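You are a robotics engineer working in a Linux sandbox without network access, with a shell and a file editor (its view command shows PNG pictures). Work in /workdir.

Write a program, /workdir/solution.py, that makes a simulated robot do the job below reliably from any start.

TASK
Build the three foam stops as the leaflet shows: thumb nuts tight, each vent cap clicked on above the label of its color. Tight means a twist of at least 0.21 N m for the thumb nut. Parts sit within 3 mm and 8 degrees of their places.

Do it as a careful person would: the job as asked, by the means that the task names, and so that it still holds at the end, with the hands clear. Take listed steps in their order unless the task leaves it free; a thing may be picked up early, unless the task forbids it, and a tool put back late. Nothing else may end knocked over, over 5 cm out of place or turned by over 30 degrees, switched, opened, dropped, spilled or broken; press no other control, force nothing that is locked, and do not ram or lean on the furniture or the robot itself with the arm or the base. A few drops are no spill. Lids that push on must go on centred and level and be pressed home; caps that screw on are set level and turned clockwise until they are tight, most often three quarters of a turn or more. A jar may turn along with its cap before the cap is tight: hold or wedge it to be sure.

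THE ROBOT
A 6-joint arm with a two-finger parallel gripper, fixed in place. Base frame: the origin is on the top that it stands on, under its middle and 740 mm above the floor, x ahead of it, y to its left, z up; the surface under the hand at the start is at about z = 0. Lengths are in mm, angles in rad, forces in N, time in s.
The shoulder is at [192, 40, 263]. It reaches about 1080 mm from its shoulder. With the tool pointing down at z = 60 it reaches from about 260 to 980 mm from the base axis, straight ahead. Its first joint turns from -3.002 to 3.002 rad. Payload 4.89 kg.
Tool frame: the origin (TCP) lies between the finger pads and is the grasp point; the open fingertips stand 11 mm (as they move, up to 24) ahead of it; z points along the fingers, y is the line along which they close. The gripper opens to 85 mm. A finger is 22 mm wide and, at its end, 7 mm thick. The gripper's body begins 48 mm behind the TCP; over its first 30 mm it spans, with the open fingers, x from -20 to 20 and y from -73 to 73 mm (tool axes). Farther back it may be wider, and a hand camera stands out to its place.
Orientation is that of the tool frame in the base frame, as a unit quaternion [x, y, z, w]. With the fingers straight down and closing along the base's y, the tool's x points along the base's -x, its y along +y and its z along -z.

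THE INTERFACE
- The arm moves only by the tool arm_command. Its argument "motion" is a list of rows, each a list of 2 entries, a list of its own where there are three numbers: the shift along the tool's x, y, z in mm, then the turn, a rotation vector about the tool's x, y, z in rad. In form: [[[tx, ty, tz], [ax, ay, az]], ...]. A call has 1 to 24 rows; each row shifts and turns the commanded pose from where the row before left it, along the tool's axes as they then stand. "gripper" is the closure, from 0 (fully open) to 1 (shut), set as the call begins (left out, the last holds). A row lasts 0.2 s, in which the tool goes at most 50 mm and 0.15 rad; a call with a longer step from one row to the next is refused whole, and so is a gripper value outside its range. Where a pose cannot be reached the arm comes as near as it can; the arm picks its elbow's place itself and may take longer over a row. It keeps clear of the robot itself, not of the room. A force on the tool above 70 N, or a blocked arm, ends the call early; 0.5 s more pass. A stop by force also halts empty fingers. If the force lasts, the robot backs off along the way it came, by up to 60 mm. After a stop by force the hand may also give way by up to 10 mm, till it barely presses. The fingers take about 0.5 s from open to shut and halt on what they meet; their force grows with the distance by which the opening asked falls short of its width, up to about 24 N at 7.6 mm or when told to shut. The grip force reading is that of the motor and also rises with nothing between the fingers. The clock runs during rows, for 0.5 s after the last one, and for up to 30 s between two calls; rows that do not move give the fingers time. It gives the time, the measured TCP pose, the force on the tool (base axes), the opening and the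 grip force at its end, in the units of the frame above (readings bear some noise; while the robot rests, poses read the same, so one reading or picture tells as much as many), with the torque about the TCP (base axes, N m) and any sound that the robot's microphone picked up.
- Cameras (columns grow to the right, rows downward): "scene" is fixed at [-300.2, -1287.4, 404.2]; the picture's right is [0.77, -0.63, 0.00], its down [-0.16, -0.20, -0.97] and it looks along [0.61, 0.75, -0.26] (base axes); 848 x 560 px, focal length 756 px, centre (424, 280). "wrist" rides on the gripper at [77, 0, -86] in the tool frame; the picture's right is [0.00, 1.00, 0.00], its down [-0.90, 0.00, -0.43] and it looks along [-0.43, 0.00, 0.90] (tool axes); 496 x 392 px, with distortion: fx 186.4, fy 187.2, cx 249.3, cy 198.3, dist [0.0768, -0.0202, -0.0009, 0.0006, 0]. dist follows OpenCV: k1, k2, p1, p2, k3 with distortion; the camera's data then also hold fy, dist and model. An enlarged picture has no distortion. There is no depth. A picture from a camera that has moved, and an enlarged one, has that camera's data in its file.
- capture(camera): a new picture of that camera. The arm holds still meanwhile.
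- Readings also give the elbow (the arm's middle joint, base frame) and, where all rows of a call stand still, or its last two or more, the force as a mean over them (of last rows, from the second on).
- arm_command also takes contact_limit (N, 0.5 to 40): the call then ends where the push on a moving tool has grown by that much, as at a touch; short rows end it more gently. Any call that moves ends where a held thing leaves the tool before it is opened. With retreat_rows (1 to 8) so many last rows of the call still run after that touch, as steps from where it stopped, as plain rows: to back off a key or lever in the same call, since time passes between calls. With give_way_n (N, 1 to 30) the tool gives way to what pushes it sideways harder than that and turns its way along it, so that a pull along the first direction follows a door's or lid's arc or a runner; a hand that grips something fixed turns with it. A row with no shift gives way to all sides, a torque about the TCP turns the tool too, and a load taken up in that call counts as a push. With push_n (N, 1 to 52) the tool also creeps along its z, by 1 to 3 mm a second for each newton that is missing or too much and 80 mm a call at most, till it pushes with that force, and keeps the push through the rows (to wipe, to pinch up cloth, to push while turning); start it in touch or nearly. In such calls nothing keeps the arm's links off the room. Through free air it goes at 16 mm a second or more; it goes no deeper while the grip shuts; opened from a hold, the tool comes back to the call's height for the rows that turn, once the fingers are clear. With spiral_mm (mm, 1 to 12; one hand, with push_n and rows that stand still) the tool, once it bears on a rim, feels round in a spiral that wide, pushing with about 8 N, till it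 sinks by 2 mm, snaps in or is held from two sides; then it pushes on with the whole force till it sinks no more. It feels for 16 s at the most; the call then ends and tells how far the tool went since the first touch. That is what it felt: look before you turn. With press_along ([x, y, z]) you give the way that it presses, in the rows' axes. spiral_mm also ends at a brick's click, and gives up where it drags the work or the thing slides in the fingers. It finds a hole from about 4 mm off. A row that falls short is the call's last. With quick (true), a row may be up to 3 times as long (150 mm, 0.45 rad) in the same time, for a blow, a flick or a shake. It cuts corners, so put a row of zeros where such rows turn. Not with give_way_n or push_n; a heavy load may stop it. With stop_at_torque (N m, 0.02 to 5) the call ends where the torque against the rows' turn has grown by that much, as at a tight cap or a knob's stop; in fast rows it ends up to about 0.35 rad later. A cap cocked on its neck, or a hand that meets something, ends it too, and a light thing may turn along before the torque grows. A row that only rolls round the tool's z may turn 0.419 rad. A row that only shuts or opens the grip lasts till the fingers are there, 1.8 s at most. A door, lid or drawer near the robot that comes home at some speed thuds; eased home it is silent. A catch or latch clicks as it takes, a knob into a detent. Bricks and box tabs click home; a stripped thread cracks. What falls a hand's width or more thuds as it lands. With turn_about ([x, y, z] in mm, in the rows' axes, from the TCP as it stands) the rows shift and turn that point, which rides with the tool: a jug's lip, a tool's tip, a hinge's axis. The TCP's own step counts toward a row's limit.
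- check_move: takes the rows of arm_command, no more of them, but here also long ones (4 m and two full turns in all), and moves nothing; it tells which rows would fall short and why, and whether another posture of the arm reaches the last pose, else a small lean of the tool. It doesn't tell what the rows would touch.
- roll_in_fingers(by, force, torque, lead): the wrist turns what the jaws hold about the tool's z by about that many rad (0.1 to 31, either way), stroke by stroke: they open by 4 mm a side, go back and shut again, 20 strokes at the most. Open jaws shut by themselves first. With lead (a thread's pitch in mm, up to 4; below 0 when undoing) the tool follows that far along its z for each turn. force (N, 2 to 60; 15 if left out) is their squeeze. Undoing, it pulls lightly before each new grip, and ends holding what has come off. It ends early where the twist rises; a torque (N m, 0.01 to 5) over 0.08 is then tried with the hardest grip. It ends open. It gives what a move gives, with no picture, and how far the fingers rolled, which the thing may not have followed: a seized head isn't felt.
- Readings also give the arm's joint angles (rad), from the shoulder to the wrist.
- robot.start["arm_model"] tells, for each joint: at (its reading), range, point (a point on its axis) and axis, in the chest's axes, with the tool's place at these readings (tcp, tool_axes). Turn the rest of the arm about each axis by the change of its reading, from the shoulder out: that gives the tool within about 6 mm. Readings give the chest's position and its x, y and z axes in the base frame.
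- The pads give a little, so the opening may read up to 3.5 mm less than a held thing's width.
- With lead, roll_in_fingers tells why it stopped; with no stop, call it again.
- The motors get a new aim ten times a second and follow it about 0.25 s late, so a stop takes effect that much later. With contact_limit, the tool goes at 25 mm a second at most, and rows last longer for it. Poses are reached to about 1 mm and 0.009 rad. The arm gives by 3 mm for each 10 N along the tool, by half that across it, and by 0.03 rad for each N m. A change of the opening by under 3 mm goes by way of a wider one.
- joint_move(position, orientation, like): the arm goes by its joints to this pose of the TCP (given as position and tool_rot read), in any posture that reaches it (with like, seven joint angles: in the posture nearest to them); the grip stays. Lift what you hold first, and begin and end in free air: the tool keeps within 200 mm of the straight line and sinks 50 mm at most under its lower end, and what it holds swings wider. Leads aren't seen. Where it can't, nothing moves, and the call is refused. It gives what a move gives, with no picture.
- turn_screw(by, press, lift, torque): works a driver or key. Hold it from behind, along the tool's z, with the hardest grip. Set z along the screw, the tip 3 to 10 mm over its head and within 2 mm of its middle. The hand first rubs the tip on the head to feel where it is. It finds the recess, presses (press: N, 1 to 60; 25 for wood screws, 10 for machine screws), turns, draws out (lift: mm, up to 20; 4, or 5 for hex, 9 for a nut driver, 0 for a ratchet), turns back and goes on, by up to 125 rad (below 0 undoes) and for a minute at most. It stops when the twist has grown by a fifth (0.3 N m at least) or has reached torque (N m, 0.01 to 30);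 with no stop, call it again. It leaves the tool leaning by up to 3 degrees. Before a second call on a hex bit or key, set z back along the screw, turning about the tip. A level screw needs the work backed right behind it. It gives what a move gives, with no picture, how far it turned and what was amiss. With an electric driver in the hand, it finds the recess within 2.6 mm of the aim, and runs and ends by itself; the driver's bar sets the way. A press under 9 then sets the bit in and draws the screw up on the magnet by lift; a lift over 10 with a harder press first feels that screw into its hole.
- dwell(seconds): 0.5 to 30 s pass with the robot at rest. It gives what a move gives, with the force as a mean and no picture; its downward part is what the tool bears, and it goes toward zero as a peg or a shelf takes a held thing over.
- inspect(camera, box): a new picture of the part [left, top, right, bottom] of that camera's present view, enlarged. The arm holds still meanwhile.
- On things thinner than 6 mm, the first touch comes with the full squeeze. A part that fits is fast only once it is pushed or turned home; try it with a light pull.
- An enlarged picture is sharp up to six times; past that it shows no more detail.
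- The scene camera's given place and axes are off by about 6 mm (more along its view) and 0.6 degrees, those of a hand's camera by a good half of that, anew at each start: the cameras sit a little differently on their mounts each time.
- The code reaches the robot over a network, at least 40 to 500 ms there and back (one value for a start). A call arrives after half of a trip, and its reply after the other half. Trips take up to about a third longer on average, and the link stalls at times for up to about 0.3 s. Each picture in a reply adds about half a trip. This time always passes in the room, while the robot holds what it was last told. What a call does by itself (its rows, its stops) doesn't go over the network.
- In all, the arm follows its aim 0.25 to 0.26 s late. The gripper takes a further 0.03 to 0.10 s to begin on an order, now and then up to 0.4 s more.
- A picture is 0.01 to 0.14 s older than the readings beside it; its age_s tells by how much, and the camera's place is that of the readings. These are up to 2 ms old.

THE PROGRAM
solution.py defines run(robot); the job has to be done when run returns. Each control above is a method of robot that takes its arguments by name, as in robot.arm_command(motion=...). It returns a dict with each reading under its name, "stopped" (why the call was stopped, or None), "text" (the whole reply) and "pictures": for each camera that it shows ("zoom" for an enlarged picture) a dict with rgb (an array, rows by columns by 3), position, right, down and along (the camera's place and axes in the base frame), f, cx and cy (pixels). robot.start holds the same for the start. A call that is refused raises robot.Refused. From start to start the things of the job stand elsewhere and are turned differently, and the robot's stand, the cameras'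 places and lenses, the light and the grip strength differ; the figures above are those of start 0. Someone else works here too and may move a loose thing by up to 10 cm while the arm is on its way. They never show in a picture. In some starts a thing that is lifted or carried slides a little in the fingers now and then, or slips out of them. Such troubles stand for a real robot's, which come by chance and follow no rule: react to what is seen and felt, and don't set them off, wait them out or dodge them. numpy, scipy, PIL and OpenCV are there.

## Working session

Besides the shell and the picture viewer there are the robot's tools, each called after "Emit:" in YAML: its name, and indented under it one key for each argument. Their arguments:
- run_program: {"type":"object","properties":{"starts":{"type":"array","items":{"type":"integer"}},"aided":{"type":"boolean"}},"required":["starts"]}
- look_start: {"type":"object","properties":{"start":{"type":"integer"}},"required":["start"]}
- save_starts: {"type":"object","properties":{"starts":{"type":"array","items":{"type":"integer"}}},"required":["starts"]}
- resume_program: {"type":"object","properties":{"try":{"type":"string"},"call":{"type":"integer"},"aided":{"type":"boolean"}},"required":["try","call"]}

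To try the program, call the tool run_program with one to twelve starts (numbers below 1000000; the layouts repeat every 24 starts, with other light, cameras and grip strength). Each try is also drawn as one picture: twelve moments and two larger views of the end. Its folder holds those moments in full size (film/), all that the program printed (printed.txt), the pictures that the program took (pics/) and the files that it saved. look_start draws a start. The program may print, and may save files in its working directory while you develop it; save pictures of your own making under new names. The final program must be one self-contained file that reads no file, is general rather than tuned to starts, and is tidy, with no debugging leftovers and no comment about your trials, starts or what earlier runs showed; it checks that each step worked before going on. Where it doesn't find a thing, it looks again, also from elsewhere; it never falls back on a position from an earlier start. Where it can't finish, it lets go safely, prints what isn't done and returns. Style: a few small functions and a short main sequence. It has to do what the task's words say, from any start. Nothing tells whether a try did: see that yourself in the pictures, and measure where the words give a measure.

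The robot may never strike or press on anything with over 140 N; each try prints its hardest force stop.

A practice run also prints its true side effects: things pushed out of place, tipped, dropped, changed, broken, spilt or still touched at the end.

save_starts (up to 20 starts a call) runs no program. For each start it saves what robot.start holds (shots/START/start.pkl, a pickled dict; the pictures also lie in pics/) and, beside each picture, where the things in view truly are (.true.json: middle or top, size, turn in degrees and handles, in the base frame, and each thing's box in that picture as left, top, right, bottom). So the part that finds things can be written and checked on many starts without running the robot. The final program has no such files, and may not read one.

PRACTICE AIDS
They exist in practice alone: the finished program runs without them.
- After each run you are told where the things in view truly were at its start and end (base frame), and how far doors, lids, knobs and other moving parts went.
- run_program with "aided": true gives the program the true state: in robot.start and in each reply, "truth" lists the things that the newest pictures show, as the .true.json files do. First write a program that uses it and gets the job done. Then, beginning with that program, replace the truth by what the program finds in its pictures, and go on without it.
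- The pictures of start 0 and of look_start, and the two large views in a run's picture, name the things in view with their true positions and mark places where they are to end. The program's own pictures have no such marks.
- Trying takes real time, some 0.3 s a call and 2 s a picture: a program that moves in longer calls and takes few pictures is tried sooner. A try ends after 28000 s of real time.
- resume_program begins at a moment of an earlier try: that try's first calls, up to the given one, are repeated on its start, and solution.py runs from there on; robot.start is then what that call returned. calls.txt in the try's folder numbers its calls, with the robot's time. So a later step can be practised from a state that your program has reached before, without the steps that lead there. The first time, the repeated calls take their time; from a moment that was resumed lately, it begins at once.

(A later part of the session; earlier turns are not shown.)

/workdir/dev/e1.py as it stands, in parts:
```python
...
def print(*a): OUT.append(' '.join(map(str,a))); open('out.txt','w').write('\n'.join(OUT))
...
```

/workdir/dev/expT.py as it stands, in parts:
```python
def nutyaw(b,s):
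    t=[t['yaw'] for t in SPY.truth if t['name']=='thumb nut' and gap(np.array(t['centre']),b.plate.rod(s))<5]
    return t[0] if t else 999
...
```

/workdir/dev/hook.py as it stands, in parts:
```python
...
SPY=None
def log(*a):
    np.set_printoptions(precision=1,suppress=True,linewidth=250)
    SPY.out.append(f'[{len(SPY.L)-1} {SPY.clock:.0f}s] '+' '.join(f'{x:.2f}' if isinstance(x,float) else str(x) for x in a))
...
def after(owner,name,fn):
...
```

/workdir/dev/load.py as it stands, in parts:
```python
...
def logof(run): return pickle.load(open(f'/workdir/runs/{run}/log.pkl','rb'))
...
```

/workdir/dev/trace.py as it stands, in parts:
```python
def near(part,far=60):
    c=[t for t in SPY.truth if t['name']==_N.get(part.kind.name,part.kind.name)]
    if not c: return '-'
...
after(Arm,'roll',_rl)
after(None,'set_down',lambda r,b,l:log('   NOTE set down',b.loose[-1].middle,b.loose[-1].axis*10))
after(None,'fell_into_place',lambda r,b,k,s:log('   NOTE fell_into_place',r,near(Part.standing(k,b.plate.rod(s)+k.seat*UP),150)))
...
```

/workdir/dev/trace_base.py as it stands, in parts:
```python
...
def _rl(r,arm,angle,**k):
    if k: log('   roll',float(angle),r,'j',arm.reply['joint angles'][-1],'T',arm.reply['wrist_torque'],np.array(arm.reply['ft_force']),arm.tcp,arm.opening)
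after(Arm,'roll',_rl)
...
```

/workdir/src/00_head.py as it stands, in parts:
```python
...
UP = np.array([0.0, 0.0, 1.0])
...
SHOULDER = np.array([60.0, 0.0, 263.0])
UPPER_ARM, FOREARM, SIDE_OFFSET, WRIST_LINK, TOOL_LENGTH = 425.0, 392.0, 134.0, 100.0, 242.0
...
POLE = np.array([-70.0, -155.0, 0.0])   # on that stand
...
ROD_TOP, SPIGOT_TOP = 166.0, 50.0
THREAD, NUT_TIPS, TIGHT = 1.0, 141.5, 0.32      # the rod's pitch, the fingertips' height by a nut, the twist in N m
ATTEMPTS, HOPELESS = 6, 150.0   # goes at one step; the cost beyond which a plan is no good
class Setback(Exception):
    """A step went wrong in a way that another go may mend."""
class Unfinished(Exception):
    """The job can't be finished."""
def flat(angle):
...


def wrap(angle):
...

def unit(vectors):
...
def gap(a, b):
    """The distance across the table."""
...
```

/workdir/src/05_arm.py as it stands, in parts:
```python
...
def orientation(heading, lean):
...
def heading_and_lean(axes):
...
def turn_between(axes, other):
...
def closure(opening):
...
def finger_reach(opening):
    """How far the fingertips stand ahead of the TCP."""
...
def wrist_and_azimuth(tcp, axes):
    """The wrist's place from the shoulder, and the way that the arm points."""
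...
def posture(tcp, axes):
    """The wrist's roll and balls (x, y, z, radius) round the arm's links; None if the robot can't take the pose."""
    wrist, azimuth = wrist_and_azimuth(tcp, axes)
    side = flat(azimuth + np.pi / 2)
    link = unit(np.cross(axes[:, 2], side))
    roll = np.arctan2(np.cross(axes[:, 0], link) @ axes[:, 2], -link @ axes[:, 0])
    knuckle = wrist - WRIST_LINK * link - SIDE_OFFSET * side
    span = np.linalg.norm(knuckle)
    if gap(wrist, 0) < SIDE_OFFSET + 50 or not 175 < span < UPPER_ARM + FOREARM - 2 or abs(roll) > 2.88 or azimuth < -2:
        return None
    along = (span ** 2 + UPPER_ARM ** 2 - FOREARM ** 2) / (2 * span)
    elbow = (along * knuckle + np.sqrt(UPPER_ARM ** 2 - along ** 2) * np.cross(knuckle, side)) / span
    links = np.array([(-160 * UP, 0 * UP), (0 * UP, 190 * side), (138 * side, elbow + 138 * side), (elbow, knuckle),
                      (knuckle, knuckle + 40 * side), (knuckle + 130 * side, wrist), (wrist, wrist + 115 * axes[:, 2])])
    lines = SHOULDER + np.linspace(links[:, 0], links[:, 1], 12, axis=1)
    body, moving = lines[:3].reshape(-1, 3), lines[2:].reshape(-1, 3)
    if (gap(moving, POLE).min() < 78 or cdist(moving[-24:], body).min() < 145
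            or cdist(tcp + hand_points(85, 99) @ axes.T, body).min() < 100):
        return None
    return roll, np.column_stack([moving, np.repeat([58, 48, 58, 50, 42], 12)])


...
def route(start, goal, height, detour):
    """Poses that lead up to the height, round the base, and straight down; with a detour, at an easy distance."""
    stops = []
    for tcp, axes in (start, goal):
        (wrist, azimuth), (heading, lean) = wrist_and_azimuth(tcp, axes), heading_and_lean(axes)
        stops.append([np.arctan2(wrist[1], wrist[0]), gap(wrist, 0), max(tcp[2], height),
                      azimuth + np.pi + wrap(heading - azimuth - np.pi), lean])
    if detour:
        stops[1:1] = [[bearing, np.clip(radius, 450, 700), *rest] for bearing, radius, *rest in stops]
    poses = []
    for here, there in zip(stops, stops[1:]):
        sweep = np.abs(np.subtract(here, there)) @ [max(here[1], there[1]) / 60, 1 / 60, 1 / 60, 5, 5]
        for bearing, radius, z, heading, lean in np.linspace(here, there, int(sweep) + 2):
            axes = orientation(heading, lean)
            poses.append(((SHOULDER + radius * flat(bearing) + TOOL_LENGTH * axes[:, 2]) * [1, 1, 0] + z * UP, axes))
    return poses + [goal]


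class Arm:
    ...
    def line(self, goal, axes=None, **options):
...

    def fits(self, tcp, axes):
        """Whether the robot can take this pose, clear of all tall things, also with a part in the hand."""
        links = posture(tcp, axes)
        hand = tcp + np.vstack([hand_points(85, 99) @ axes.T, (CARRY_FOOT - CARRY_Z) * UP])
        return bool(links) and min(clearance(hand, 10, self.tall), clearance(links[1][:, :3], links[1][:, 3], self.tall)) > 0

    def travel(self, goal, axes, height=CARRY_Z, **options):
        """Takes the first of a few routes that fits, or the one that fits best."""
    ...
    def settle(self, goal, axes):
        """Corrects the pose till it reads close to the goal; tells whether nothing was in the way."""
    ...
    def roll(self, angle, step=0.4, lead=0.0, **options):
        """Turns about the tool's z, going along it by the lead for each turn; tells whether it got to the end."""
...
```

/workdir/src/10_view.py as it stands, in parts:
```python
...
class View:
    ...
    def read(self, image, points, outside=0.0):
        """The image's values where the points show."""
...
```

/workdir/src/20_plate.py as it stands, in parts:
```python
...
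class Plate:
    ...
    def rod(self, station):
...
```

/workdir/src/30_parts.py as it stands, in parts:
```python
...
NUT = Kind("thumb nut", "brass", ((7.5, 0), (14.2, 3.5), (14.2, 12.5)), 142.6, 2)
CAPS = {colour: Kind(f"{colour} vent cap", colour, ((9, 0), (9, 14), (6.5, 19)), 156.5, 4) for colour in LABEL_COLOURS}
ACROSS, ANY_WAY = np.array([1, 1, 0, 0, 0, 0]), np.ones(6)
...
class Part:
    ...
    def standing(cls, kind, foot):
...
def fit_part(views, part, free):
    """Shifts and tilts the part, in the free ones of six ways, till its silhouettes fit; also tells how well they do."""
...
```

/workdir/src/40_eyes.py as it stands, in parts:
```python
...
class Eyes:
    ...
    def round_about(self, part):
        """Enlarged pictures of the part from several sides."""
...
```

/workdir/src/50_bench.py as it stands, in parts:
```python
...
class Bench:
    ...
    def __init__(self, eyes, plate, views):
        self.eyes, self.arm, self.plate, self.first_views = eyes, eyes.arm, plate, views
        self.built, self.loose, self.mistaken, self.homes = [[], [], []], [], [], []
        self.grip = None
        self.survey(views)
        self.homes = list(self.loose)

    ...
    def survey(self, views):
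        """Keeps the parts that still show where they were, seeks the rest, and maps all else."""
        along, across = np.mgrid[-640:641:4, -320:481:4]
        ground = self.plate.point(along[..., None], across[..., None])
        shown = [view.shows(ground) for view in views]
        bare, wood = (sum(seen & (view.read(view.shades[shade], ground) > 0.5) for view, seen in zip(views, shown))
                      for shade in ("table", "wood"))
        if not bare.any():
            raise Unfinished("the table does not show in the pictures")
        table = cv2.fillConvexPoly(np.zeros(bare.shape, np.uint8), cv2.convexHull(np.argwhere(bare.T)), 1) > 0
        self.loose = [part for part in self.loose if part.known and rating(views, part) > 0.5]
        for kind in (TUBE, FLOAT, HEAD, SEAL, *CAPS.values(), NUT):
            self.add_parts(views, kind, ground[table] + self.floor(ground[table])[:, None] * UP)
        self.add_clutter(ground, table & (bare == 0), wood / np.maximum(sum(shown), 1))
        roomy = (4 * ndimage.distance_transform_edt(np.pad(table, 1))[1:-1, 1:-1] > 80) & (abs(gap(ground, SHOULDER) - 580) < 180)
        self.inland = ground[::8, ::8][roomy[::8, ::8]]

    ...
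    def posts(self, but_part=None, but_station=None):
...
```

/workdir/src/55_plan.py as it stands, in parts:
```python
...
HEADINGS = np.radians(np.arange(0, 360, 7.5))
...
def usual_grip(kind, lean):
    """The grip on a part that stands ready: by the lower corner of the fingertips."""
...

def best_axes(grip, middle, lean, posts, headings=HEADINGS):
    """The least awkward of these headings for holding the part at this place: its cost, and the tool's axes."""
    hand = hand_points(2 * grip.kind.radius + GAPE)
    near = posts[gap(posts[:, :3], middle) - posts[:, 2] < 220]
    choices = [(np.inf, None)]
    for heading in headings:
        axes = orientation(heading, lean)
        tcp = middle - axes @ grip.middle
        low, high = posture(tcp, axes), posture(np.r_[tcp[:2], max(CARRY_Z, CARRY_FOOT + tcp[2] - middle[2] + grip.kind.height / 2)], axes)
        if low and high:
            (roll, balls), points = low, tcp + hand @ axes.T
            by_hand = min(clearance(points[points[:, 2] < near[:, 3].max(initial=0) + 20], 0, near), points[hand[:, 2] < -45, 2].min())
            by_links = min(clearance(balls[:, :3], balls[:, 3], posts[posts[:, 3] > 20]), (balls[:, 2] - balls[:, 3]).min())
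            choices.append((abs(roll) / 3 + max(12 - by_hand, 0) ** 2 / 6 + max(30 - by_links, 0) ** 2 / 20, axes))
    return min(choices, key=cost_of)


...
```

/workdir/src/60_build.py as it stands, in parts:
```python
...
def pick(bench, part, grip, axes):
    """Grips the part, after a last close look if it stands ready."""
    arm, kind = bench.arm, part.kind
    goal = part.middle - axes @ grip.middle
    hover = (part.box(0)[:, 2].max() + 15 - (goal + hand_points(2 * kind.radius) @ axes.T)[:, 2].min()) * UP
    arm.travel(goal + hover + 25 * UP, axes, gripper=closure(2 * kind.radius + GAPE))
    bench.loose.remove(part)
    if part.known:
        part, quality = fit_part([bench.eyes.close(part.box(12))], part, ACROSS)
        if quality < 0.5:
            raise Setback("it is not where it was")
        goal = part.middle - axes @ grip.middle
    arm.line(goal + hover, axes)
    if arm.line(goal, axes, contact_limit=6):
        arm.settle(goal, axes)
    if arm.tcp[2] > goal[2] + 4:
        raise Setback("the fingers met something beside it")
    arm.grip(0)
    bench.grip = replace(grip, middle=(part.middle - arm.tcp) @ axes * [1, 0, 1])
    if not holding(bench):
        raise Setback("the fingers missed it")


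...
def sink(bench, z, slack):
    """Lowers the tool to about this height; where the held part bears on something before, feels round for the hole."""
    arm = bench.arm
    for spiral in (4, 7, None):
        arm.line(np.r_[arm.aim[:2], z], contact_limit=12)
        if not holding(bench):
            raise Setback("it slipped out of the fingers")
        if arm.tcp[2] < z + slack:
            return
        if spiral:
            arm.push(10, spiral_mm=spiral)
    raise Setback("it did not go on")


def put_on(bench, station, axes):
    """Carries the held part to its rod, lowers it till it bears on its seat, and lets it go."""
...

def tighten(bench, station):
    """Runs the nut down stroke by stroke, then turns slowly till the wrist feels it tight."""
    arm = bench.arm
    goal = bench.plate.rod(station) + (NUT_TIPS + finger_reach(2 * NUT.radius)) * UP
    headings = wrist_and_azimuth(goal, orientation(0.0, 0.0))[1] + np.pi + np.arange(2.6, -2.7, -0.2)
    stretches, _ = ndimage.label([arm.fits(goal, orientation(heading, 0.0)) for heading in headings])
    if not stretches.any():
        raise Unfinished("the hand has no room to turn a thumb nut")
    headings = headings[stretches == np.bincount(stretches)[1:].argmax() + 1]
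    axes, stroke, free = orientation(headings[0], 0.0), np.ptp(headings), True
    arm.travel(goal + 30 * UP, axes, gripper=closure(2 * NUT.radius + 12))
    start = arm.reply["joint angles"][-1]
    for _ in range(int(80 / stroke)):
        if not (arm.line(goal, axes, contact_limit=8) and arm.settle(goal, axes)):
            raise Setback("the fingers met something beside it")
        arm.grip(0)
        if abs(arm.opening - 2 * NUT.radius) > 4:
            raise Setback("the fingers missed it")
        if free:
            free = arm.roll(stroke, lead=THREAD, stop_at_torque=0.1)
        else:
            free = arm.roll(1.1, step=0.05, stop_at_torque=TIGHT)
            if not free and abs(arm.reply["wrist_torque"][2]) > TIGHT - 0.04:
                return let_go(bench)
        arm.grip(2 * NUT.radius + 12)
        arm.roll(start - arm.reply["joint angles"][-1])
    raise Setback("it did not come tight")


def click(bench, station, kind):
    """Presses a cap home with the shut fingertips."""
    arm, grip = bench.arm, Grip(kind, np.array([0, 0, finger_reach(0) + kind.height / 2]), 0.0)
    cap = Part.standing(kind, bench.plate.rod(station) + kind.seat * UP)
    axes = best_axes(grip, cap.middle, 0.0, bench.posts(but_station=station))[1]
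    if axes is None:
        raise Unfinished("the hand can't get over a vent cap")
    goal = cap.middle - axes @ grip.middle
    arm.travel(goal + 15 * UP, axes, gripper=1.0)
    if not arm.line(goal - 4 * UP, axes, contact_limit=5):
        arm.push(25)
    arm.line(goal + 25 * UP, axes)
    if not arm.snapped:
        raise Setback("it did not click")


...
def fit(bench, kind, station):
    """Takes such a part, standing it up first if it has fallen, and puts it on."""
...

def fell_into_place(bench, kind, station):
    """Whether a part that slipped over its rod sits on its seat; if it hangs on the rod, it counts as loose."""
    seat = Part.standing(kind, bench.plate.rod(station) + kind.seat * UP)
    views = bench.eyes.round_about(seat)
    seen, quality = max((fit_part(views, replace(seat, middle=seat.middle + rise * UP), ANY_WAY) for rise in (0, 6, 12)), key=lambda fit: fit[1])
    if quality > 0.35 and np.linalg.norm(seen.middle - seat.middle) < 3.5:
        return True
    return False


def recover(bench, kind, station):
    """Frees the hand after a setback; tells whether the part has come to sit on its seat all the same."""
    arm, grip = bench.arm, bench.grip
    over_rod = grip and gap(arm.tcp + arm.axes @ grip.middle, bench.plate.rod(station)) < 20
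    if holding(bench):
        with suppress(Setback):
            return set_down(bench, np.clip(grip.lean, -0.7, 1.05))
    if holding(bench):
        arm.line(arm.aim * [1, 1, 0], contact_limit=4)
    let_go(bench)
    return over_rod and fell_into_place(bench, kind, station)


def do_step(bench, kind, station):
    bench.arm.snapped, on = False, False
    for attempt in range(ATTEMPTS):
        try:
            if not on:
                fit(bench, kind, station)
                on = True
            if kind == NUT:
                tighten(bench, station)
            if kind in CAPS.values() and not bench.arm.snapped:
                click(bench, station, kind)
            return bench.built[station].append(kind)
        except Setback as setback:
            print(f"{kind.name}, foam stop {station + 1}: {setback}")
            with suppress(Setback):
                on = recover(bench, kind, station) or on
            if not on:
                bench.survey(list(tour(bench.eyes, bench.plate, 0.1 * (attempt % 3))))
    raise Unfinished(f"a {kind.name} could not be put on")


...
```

```bash
cd /workdir; grep -H 'in hand true' runs/01[1-5]*/out.txt | python -c "
import sys,re
n=0
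for l in sys.stdin:
    v=[float(x) for x in re.search(r'est \[(.*?)\]',l).group(1).split()]; t=int(l.split()[-1]); n+=1
    if max(map(abs,v))>1.6 or 1<t<179: print(l.strip()[5:])
print(n)"
cat > dev/a.py <<'E'
import sys; sys.path.insert(0,'dev')
from load import *
def show(run,rng,name,near=None):
    L=logof(run)
    for i in rng:
        n,k,r=L[i]
        if 'position' not in r: print(i,n); continue
        t=[(t['centre'],t['tilt']) for t in r.get('truth',[]) if t['name']==name]
        t=min(t,key=lambda t:np.linalg.norm(np.array(t[0])-r['position'])) if t else None
        print(i,n,len(k.get('motion',[])),k.get('gripper'),k.get('contact_limit'),r['position'],np.degrees(heading_and_lean(Rot.from_quat(r['tool_rot']).as_matrix())).round(),r['opening'],r['ft_force'],(r['stopped'] or '')[:20],t)
if __name__=='__main__':
    show('011_start1',range(186,200),'sight tube'); show('011_start8',[219,220,259,260,300,301,341,342],'chamber head')
E
python dev/a.py
```

```text
011_start1/out.txt:[46 111s]    in hand true-est [-1.   0.4 -0.6] tilt 2
011_start1/out.txt:[67 149s]    in hand true-est [-0.3 -0.  -1. ] tilt 2
011_start10/out.txt:[54 128s]    in hand true-est [-0.2 -0.1 -0.3] tilt 2
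011_start10/out.txt:[71 155s]    in hand true-est [-0.8  0.9  0. ] tilt 3
011_start10/out.txt:[88 185s]    in hand true-est [ 0.2  0.3 -1. ] tilt 4
011_start3/out.txt:[71 138s]    in hand true-est [-0.   0.2  0.1] tilt 4
011_start3/out.txt:[252 416s]    in hand true-est [ 0.4 -0.3  0.6] tilt 2
011_start3/out.txt:[619 932s]    in hand true-est [-1.7  0.6 -0.2] tilt 0
011_start4/out.txt:[71 142s]    in hand true-est [-0.   0.6 -0.2] tilt 4
011_start5/out.txt:[50 108s]    in hand true-est [ 0.6  0.  -0.4] tilt 2
011_start5/out.txt:[62 132s]    in hand true-est [ 0.2  0.6 -0.3] tilt 2
011_start5/out.txt:[79 161s]    in hand true-est [-0.   0.   0.5] tilt 3
011_start8/out.txt:[54 116s]    in hand true-est [-1.1 -0.5  0.3] tilt 2
012_start10/out.txt:[52 128s]    in hand true-est [-0.5 -0.6 -0.1] tilt 2
012_start3/out.txt:[52 114s]    in hand true-est [-0.2 -0.3 -0.2] tilt 2
012_start5/out.txt:[51 111s]    in hand true-est [ 0.2 -0.2  0.9] tilt 3
012_start5/out.txt:[237 403s]    in hand true-est [-0.6 -0.5  1.1] tilt 2
102
186 arm_command 18 0.2705882352941177 None [194.3, -195.2, 108.6] [-172.   55.] 62.3 [-0.1, 0.2, -0.1]  ([182.0, -196.0, 23.0], 90)
187 arm_command 1 None None [192.4, -194.4, 81.9] [-171.   55.] 62.3 [0.2, -0.3, 0.8]  ([182.0, -196.0, 23.0], 90)
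188 arm_command 2 None 6 [193.5, -194.7, 30.5] [-171.   55.] 62.3 [-0.9, 0.1, -0.5]  ([182.0, -196.0, 23.0], 90)
189 arm_command 1 None 8 [193.6, -194.8, 30.7] [-172.   55.] 62.3 [0.1, -0.9, -0.5]  ([182.0, -196.0, 23.0], 90)
190 arm_command 1 None 8 [194.2, -194.0, 31.7] [-171.   55.] 62.3 [0.1, -0.2, 0.1]  ([182.0, -196.0, 23.0], 90)
191 arm_command 1 None 8 [194.2, -194.0, 31.6] [-171.   55.] 62.3 [0.7, -0.2, -0.9]  ([182.0, -196.0, 23.0], 90)
192 arm_command 1 1.0 None [194.3, -194.2, 32.0] [-172.   54.] 46.2 [0.2, 0.2, 0.1]  ([181.0, -196.0, 23.0], 90)
193 arm_command 24 None None [202.6, -371.8, 248.1] [87. -9.] 45.7 [-0.2, -0.1, -0.6]  ([203.0, -374.0, 233.0], 135)
194 arm_command 12 None None [2.8, -461.3, 83.4] [ 45. -36.] 45.7 [0.4, -0.1, -1.2]  ([-3.0, -467.0, 71.0], 108)
195 arm_command 1 None 4 [3.1, -460.6, 65.3] [ 45. -36.] 45.7 [-1.0, 0.5, -0.9]  ([-3.0, -466.0, 53.0], 109)
196 arm_command 15 None 3 [4.6, -459.9, 51.2] [ 45. -36.] 45.7 [-0.6, -0.1, -1.7]  ([-1.0, -466.0, 39.0], 109)
197 arm_command 1 0.3211764705882353 None [4.6, -459.8, 51.1] [ 45. -36.] 57.5 [-0.4, 0.1, 0.3]  ([6.0, -465.0, 23.0], 90)
198 arm_command 4 None None [2.7, -459.5, 226.0] [ 45. -36.] 57.5 [0.0, 0.5, -0.1]  ([6.0, -465.0, 23.0], 90)
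199 arm_command 18 0.0 None [105.7, -597.0, 186.2] [-29.  17.] 85.3 [-0.1, -0.8, 1.3]  ([6.0, -465.0, 23.0], 90)
219 arm_command 1 None None [995.7, -248.8, 57.2] [-38.  17.] 67.0 [-0.3, 1.3, -0.4]  ([997.0, -250.0, 11.0], 0)
220 arm_command 1 None 6 [995.3, -249.3, 54.3] [-38.  17.] 67.0 [0.3, -0.5, -0.1] stopped in row 1: th ([997.0, -250.0, 11.0], 0)
259 arm_command 1 None None [994.5, -249.9, 60.4] [-37.  17.] 67.1 [0.1, 0.8, 0.0]  ([997.0, -250.0, 11.0], 0)
260 arm_command 1 None 6 [994.6, -248.6, 46.6] [-37.  17.] 67.1 [-0.5, -0.6, -0.3] stopped in row 1: th ([997.0, -250.0, 11.0], 0)
300 arm_command 1 None None [995.7, -249.3, 60.6] [-38.  17.] 67.3 [0.8, -0.6, -0.1]  ([997.0, -250.0, 11.0], 0)
301 arm_command 1 None 6 [995.2, -250.5, 38.8] [-38.  17.] 67.3 [0.2, 1.1, -0.1] stopped in row 1: th ([997.0, -250.0, 11.0], 0)
341 arm_command 1 None None [996.2, -249.2, 60.2] [-37.  17.] 67.1 [0.2, 0.2, -0.3]  ([997.0, -250.0, 11.0], 0)
342 arm_command 1 None 6 [996.0, -249.3, 33.2] [-37.  17.] 67.1 [-0.7, -0.2, 1.6]  ([997.0, -250.0, 11.0], 0)
```

```bash
cd /workdir; cat > dev/b.py <<'E'
import sys; sys.path.insert(0,'dev')
from load import *
import glob
def parts(tcp,axes):
    wrist, azimuth = wrist_and_azimuth(tcp, axes)
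    side = flat(azimuth + np.pi / 2); link = unit(np.cross(axes[:, 2], side))
    knuckle = wrist - WRIST_LINK * link - SIDE_OFFSET * side; span = np.linalg.norm(knuckle)
    along = (span ** 2 + UPPER_ARM ** 2 - FOREARM ** 2) / (2 * span)
    elbow = (along * knuckle + np.sqrt(max(UPPER_ARM ** 2 - along ** 2,0)) * np.cross(knuckle, side)) / span
    links = np.array([(138 * side, elbow + 138 * side), (elbow, knuckle),(knuckle, knuckle + 40 * side), (knuckle + 130 * side, wrist), (wrist, wrist + 115 * axes[:, 2])])
    lines = SHOULDER + np.linspace(links[:, 0], links[:, 1], 24, axis=1)
    g=gap(lines,POLE); return azimuth,g.min(1).round(),lines[1,g[1].argmin()].round()
bad=[];good=[]
for run in sorted(glob.glob('runs/01[1-5]*'))+sorted(glob.glob('runs/009*')):
    try: L=logof(run[5:])
    except: continue
    for i,(n,k,r) in enumerate(L):
        if n=='arm_command':
            a=Rot.from_quat(r['tool_rot']).as_matrix(); p=np.array(r['position'])
            if "robot's body" in r['text']: print(run[5:],i,p,np.degrees(heading_and_lean(a)).round(),r['joint angles'][0],*parts(p,a),r['text'].split('row')[-1][-30:].replace('\n',' ') if 0 else '')
            else: good.append((r['joint angles'][0],run[5:],i,*parts(p,a)))
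    del L
for g in sorted(good,key=lambda g:g[0])[:40:4]: print(g)
E
python dev/b.py; python - <<'E'
import pickle
r=pickle.load(open('/workdir/runs/011_start1/log.pkl','rb'))
for i in (204,212,245,246): print([l for l in r[i][2]['text'].splitlines() if 'reach' in l])
E
```

```text
011_start1 204 [ -50.2 -534.   223.9] [138.  17.] -1.899 -1.9001425431321561 [218.  73. 291. 347. 407.] [  -2. -181.  632.] 
011_start1 212 [  11.7 -458.8  232.7] [ 47. -29.] -1.852 -1.8513064813836615 [287.  82. 112. 225. 272.] [  10. -173.  488.] 
011_start1 213 [  11.7 -459.   232.2] [ 47. -29.] -1.852 -1.8520280488964889 [287.  82. 112. 225. 272.] [  10. -173.  488.] 
011_start1 217 [  19.9 -605.3  254.3] [21.  6.] -1.895 -1.894729987856694 [216.  74. 324. 375. 462.] [  -1. -182.  641.] 
011_start1 245 [ -63.2 -561.   224.5] [158.  17.] -1.895 -1.894980038657353 [217.  74. 297. 353. 423.] [   1. -176.  637.] 
011_start1 246 [  17.4 -463.9  295.3] [ 49. -28.] -1.85 -1.8493294773439086 [288.  82. 115. 227. 276.] [  10. -173.  523.] 
011_start1 278 [ -56.6 -532.6  223.6] [144.  17.] -1.908 -1.9085796913936313 [218.  71. 282. 339. 402.] [  -2. -176.  633.] 
011_start1 295 [ -51.7 -537.6  225. ] [139.  17.] -1.901 -1.9003384101846266 [218.  73. 293. 349. 410.] [  -3. -183.  632.] 
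009_start1 469 [  85.9 -344.3  139.7] [97.  8.] -1.852 -1.8520895857329012 [287.  82. 109. 224. 261.] [   7. -182.  470.] 
009_start1 471 [  85.9 -344.2  139.4] [97.  8.] -1.852 -1.8521675733934315 [287.  82. 109. 224. 261.] [   7. -182.  469.] 
009_start1 472 [  85.9 -344.2  139.4] [97.  8.] -1.852 -1.8521675733934315 [287.  82. 109. 224. 261.] [   7. -182.  469.] 
009_start1 473 [  85.9 -344.1  144.6] [97.  8.] -1.852 -1.8522456054536178 [287.  82. 109. 224. 261.] [   8. -181.  473.] 
009_start1 474 [  85.9 -344.1  144.5] [97.  8.] -1.852 -1.8522456054536178 [287.  82. 109. 224. 261.] [   8. -181.  473.] 
009_start1 475 [  85.9 -344.1  144.5] [97.  8.] -1.852 -1.8522456054536178 [287.  82. 109. 224. 261.] [   8. -181.  473.] 
009_start1 476 [  85.8 -344.1  144.5] [97.  8.] -1.852 -1.8525155661626003 [287.  82. 109. 224. 261.] [   8. -181.  473.] 
009_start1 477 [  86.2 -345.   216.3] [97.  8.] -1.85 -1.8507369548129247 [287.  82. 110. 224. 262.] [   9. -179.  515.] 
009_start6 135 [184.3 123.3 189.9] [-172.   23.] 0.009 0.009639564330193418 [292. 154. 301. 384. 417.] [-72.  -1. 579.] 
009_start6 156 [184.4 122.6 190.7] [-173.   23.] 0.002 -2.705206919284553e-05 [293. 155. 300. 383. 416.] [-74.   0. 578.] 
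009_start6 177 [211.  176.6 264.2] [134.  24.] -0.133 -0.13376176052110833 [309. 171. 277. 371. 433.] [-48.  15. 556.] 
009_start6 195 [225.4 269.7 342.6] [114.   3.] 0.531 0.5313508681441044 [206.  68. 375. 418. 510.] [-107.  -98.  630.] 
009_start6 196 [185.9 122.9 185.8] [-173.   23.] 0.005 0.0033675672490014463 [293. 155. 301. 384. 417.] [-70.  -0. 579.] 
009_start6 217 [183.8 123.5 189.2] [-172.   23.] 0.01 0.010573364029661692 [292. 154. 301. 384. 416.] [-73.  -1. 579.] 
009_start6 238 [211.3 175.8 264.6] [135.  24.] -0.136 -0.13848588653583827 [309. 171. 276. 371. 432.] [-48.  15. 556.] 
009_start6 256 [226.2 269.1 341.9] [112.   3.] 0.531 0.5311651536835846 [206.  68. 376. 419. 511.] [-107.  -98.  630.] 
009_start6 257 [188.2 123.4 182.3] [-172.   23.] 0.007 0.008764785742244485 [292. 154. 303. 386. 419.] [-65.  -1. 581.] 
009_start6 279 [185.9 123.3 186.8] [-173.   23.] 0.005 0.0047529592182269376 [292. 154. 301. 385. 417.] [-70.  -1. 580.] 
009_start6 300 [210.5 174.8 262.1] [136.  24.] -0.131 -0.13135299453912946 [309. 171. 278. 373. 433.] [-46.  14. 557.] 
009_start6 318 [225.6 271.1 340.9] [115.   3.] 0.534 0.536023468332667 [205.  67. 376. 419. 511.] [-106.  -98.  630.] 
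009_start9 27 [192.5 278.  329.3] [-167.   14.] 0.593 0.5911606363379305 [197.  65. 421. 457. 528.] [-75. -91. 656.] 
009_start9 137 [  56.6 -316.2  223.6] [119.  18.] -1.848 -1.846398599430534 [288.  83. 112. 226. 243.] [   9. -180.  521.] 
009_start9 156 [193.3 273.3 331.4] [-167.   14.] 0.585 0.5847403681617114 [198.  65. 420. 456. 526.] [-77. -91. 655.] 
009_start9 160 [  55.3 -311.7  130. ] [120.  17.] -1.852 -1.8524653354506406 [283.  82. 106. 222. 238.] [   8. -181.  462.] 
009_start9 161 [  55.3 -311.4  128. ] [120.  17.] -1.852 -1.852703528839762 [281.  82. 106. 222. 238.] [   7. -182.  460.] 
009_start9 163 [  55.3 -311.7  131. ] [120.  17.] -1.852 -1.8524653354506406 [283.  82. 106. 222. 238.] [   8. -181.  463.] 
009_start9 164 [  55.3 -311.6  130.9] [120.  17.] -1.852 -1.8525446872895561 [283.  82. 106. 222. 238.] [   8. -181.  463.] 
009_start9 165 [  55.3 -311.6  130.9] [120.  17.] -1.852 -1.8525446872895561 [283.  82. 106. 222. 238.] [   8. -181.  463.] 
009_start9 166 [  55.4 -311.6  132.7] [120.  17.] -1.852 -1.852270451910974 [285.  82. 106. 222. 238.] [   8. -180.  464.] 
009_start9 167 [  55.3 -311.6  132.7] [120.  17.] -1.852 -1.8525446872895561 [285.  82. 106. 222. 238.] [   8. -180.  464.] 
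009_start9 168 [  55.3 -311.6  132.7] [120.  17.] -1.852 -1.8525446872895561 [285.  82. 106. 222. 238.] [   8. -180.  464.] 
009_start9 169 [  55.3 -311.6  132.7] [120.  17.] -1.852 -1.8525446872895561 [285.  82. 106. 222. 238.] [   8. -180.  464.] 
009_start9 193 [223.6 319.3 334. ] [140.   9.] 0.604 0.6038344442260597 [195.  66. 425. 460. 554.] [-70. -89. 658.] 
009_start9 194 [  49.1 -314.8  210.5] [127.  17.] -1.852 -1.850502090240067 [287.  82. 106. 222. 237.] [  10. -175.  508.] 
009_start9 213 [193.9 273.9 331.7] [-167.   14.] 0.583 0.5825541234102869 [198.  65. 419. 456. 526.] [-78. -91. 655.] 
009_start9 217 [  55.5 -312.1  135. ] [120.  17.] -1.85 -1.8499769067210592 [286.  82. 107. 223. 239.] [   8. -180.  466.] 
009_start9 218 [  55.5 -312.3  133. ] [120.  17.] -1.85 -1.8498199966203885 [285.  82. 107. 223. 239.] [   8. -181.  464.] 
009_start9 220 [  57.  -312.7  197.7] [120.  17.] -1.847 -1.8450518651604886 [288.  83. 108. 224. 240.] [  10. -178.  501.] 
009_start9 236 [201.5 291.5 331.9] [171.  12.] 0.574 0.5750986383458456 [199.  63. 413. 450. 533.] [-83. -93. 652.] 
(-1.97, '011_start1', 417, np.float64(-1.970664549575363), array([197., 103., 471., 504., 595.]), array([ -48., -255.,  585.]))
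(-1.963, '011_start1', 3, np.float64(-1.9641063370253404), array([199., 104., 473., 506., 597.]), array([ -46., -256.,  585.]))
(-1.944, '011_start1', 419, np.float64(-1.9447875982355012), array([202., 148., 528., 559., 633.]), array([ -59., -303.,  537.]))
(-1.937, '011_start1', 288, np.float64(-1.9380197715092926), array([204., 165., 447., 484., 434.]), array([ -63., -320.,  514.]))
(-1.902, '011_start1', 251, np.float64(-1.9024875813532787), array([211., 149., 527., 559., 626.]), array([ -44., -302.,  543.]))
(-1.874, '011_start1', 119, np.float64(-1.8742579440311296), array([216.,  90., 286., 345., 372.]), array([ -10., -222.,  619.]))
(-1.873, '011_start1', 123, np.float64(-1.8732705082772347), array([216.,  90., 286., 345., 372.]), array([  -9., -222.,  619.]))
(-1.864, '011_start1', 348, np.float64(-1.8630434884095364), array([225.,  80., 237., 306., 354.]), array([   5., -182.,  608.]))
(-1.861, '011_start1', 354, np.float64(-1.8611955672628129), array([218.,  80., 238., 307., 356.]), array([   6., -181.,  635.]))
(-1.857, '011_start1', 275, np.float64(-1.8577299466632977), array([280.,  81., 180., 265., 307.]), array([   7., -178.,  582.]))
["out of reach, approached as far as the arm can: row 8 (row 8: the arm would meet the robot's body; short by 25.0 mm and 0.017 rad)"]
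["out of reach, approached as far as the arm can: row 5 (row 5: the arm would meet the robot's body; short by 14.0 mm and 0.0 rad)"]
["out of reach, approached as far as the arm can: row 10 (row 10: the arm would meet the robot's body; short by 9.0 mm and 0.017 rad)"]
["out of reach, approached as far as the arm can: row 22 (row 22: the arm would meet the robot's body; short by 7.0 mm and 0.052 rad)"]
```

```bash
cd /workdir
python - <<'E'
def sub(p,a,b,n=1):
    s=open(p).read(); assert a in s,(p,a); open(p,'w').write(s.replace(a,b) if n==0 else s.replace(a,b,n))
A='src/05_arm.py'
sub(A,'''"""The wrist's roll and balls (x, y, z, radius) round the arm's links; None if the robot can't take the pose."""''','''"""How strained the arm is, and balls (x, y, z, radius) round its links; None if it can't take the pose."""''')
sub(A,'''    if (gap(moving, POLE).min() < 78 or cdist''','''    if (np.any(gap(moving, POLE) < np.interp(range(len(moving)), [12, 22], [72, 87])) or cdist''')
sub(A,'''    return roll, np.column_stack(''','''    return abs(roll) / 3 + max(span - 780, 0) / 10, np.column_stack(''')
sub(A,'''[[bearing, np.clip(radius, 450, 700), *rest] for''','''[[max(bearing, -1.45), np.clip(radius, 450, 700), *rest] for''')
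sub(A,'''    def fits(self''','''    def feel(self, goal, axes, force):
        """Goes toward the goal till a touch; tells whether there was none. A jerk of the arm can pass for a touch."""
        before = np.inf
        while not self.line(goal, axes, contact_limit=force):
            left = np.linalg.norm(goal - self.tcp)
            if not 3 < left < before - 1.5:
                return False
            before = left
        return True

    def fits(self''')
P='src/55_plan.py'
sub(P,'''def best_axes(grip, middle, lean, posts, headings=HEADINGS):''','''def best_axes(bench, grip, middle, lean, posts, headings=HEADINGS):''')
sub(P,'''(roll, balls), points =''','''(strain, balls), points =''')
sub(P,'''            choices.append((abs(roll) / 3 + max''','''            strain += 20 * sum(np.linalg.norm(turn_between(axes, other)) < 0.25 for other in bench.failed_axes)
            choices.append((strain + max''')
sub(P,'best_axes(grip,','best_axes(bench, grip,',0)
B='src/50_bench.py'
sub(B,'''        self.grip = None
''','''        self.grip, self.failed_axes = None, []
''')
sub(B,'''        self.inland = ground[::8, ::8][roomy[::8, ::8]]''','''        self.inland = ground[::8, ::8][(roomy & (ground[..., 0] > 160))[::8, ::8]]''')
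D='src/60_build.py'
sub(D,'best_axes(grip,','best_axes(bench, grip,',0)
sub(D,'''    if arm.line(goal, axes, contact_limit=6):''','''    if arm.feel(goal, axes, 6):''')
sub(D,'''        arm.line(np.r_[arm.aim[:2], z], contact_limit=12)''','''        arm.feel(np.r_[arm.aim[:2], z], arm.aim_axes, 12)''')
s=open(D).read()
a=s.index('def tighten'); b=s.index('def click')
s=s[:a]+'''def widest_stroke(arm, tcp):
    """The tool's axes at the start of the widest turn that it can make here, pointing down, and that turn."""
    headings = wrist_and_azimuth(tcp, orientation(0.0, 0.0))[1] + np.pi + np.arange(2.6, -2.7, -0.2)
    stretches, _ = ndimage.label([arm.fits(tcp, orientation(heading, 0.0)) for heading in headings])
    lengths = np.bincount(stretches, minlength=2)[1:]
    if lengths.max() < 5:
        raise Unfinished("the hand has no room to turn a thumb nut")
    headings = headings[stretches == lengths.argmax() + 1]
    return orientation(headings[0], 0.0), np.ptp(headings)


def twist_home(arm, stroke):
    """Twists in ever longer jerks, which slipping fingers pass on best; gives the most that the wrist felt."""
    jerks, felt = 0.1 * 1.25 ** np.arange(11), 0.0
    for jerk in jerks[np.cumsum(jerks) < stroke]:
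        if felt < FIRM:
            arm.roll(jerk)
            felt = max(felt, arm.reply["wrist_torque"][2])
    return felt


def tighten(bench, station):
    """Runs the nut down stroke by stroke, and twists it till it was felt firm once or tight twice."""
    arm, goal = bench.arm, bench.plate.rod(station) + (NUT_TIPS + finger_reach(2 * NUT.radius)) * UP
    axes, stroke = widest_stroke(arm, goal)
    arm.travel(goal + 30 * UP, axes, gripper=closure(2 * NUT.radius + 12))
    start, down, proofs = arm.reply["joint angles"][-1], False, 0
    for _ in range(int(50 / stroke) + 8):
        if not (arm.feel(goal, axes, 8) and arm.settle(goal, axes)):
            raise Setback("the fingers met something beside it")
        arm.grip(0)
        if abs(arm.opening - 2 * NUT.radius) > 4:
            raise Setback("the fingers missed it")
        if down:
            felt = twist_home(arm, stroke)
            down, proofs = felt > TIGHT / 2, proofs + (felt > TIGHT) + (felt >= FIRM)
        else:
            down = not arm.roll(stroke, lead=THREAD, stop_at_torque=TIGHT / 2)
        if proofs >= 2:
            return let_go(bench)
        arm.grip(2 * NUT.radius + 12)
        arm.roll(start - arm.reply["joint angles"][-1])
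    raise Setback("it did not come tight")


'''+s[b:]
a=s.index('def fell_into_place'); b=s.index('def recover')
s=s[:a]+'''def stayed_on(bench, kind, station):
    """Whether a part that was lost over its rod is on it; one that hangs above its seat is put on again."""
    seat = Part.standing(kind, bench.plate.rod(station) + kind.seat * UP)
    views = bench.eyes.round_about(seat)
    fits = [fit_part(views, replace(seat, middle=seat.middle + rise * UP), ANY_WAY) for rise in (0, 6, 12) if views]
    seen, quality = max(fits, key=lambda fit: fit[1], default=(seat, 0))
    if quality < 0.35 or gap(seen.middle, seat.middle) > 15 or seen.middle[2] < seat.middle[2] - 5:
        return False
    if seen.middle[2] > seat.middle[2] + 2.5 and kind not in CAPS.values():
        bench.loose.append(replace(seen, known=False))
        grip = usual_grip(kind, kind.lean)
        axes = best_axes(bench, grip, seen.middle, kind.lean, bench.posts(bench.loose[-1], station))[1]
        pick(bench, bench.loose[-1], grip, axes)
        put_on(bench, station, axes)
    return True


'''+s[b:]
s=s.replace('fell_into_place','stayed_on')
s=s.replace('''    bench.arm.snapped, on = False, False
''','''    bench.arm.snapped, bench.failed_axes, on = False, [], False
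''').replace('''            with suppress(Setback):
                on = recover''','''            bench.failed_axes.append(bench.arm.axes)
            with suppress(Setback):
                on = recover''')
open(D,'w').write(s)
sub('src/00_head.py','''THREAD, NUT_TIPS, TIGHT = 1.0, 141.5, 0.32      # the rod's pitch, the fingertips' height by a nut, the twist in N m''','''THREAD, NUT_TIPS = 1.0, 141.5   # the rod's pitch, the fingertips' height by a nut
TIGHT, FIRM = 0.21, 0.36        # the twist asked for, and one that leaves no doubt, in N m''')
T='dev/trace.py'
sub(T,'fell_into_place','stayed_on',0)
s=open(T).read()
a=s.index('def _rl'); b=s.index("after(None,'set_down'")
s=s[:a]+'''def nutyaw(arm):
    t=[t['yaw'] for t in SPY.truth if t['name']=='thumb nut' and gap(np.array(t['centre']),arm.tcp)<5 and t['centre'][2]>130]
    return t[0] if t else np.nan
Y0=[0]
def past(arm): return float(np.degrees(wrap(np.radians(Y0[0]-nutyaw(arm)))))
def _ws(r,arm,tcp): Y0[0]=nutyaw(arm); log('   stroke',float(r[1]))
after(None,'widest_stroke',_ws)
def _th(r,arm,s):
    log('   TWIST',float(r),'past',past(arm),'gf',arm.reply['grasp_force'])
    if STRIP and not STRIPPED and arm.reply['grasp_force']>40 and r>FIRM and np.isfinite(past(arm)):
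        STRIPPED.append(1)
        for i in range(STRIP): arm.roll(0.41); log('   TWIST strip',arm.reply['wrist_torque'][2],past(arm))
STRIPPED=[]
after(None,'twist_home',_th)
_lg=let_go
def let_go(b):
    if b.grip: 
        p=Part(b.grip.kind,b.arm.tcp+b.arm.axes@b.grip.middle,UP); n=near(p)
        if p.middle[2]<60 and min(gap(p.middle,b.plate.rod(s)) for s in range(3))>20: log('   NOTE letting go',n)
    _lg(b)
'''+s[b:]
open(T,'w').write(s)
E
sed -i 's/-e NOTE/-e NOTE -e TWIST/; s/-e .roll_in_fingers./-e "torque grew"/' dev/dig.sh; dev/build.sh dev/trace.py "DROPS={};STRIP=0"
```

```text
1243 solution.py
```

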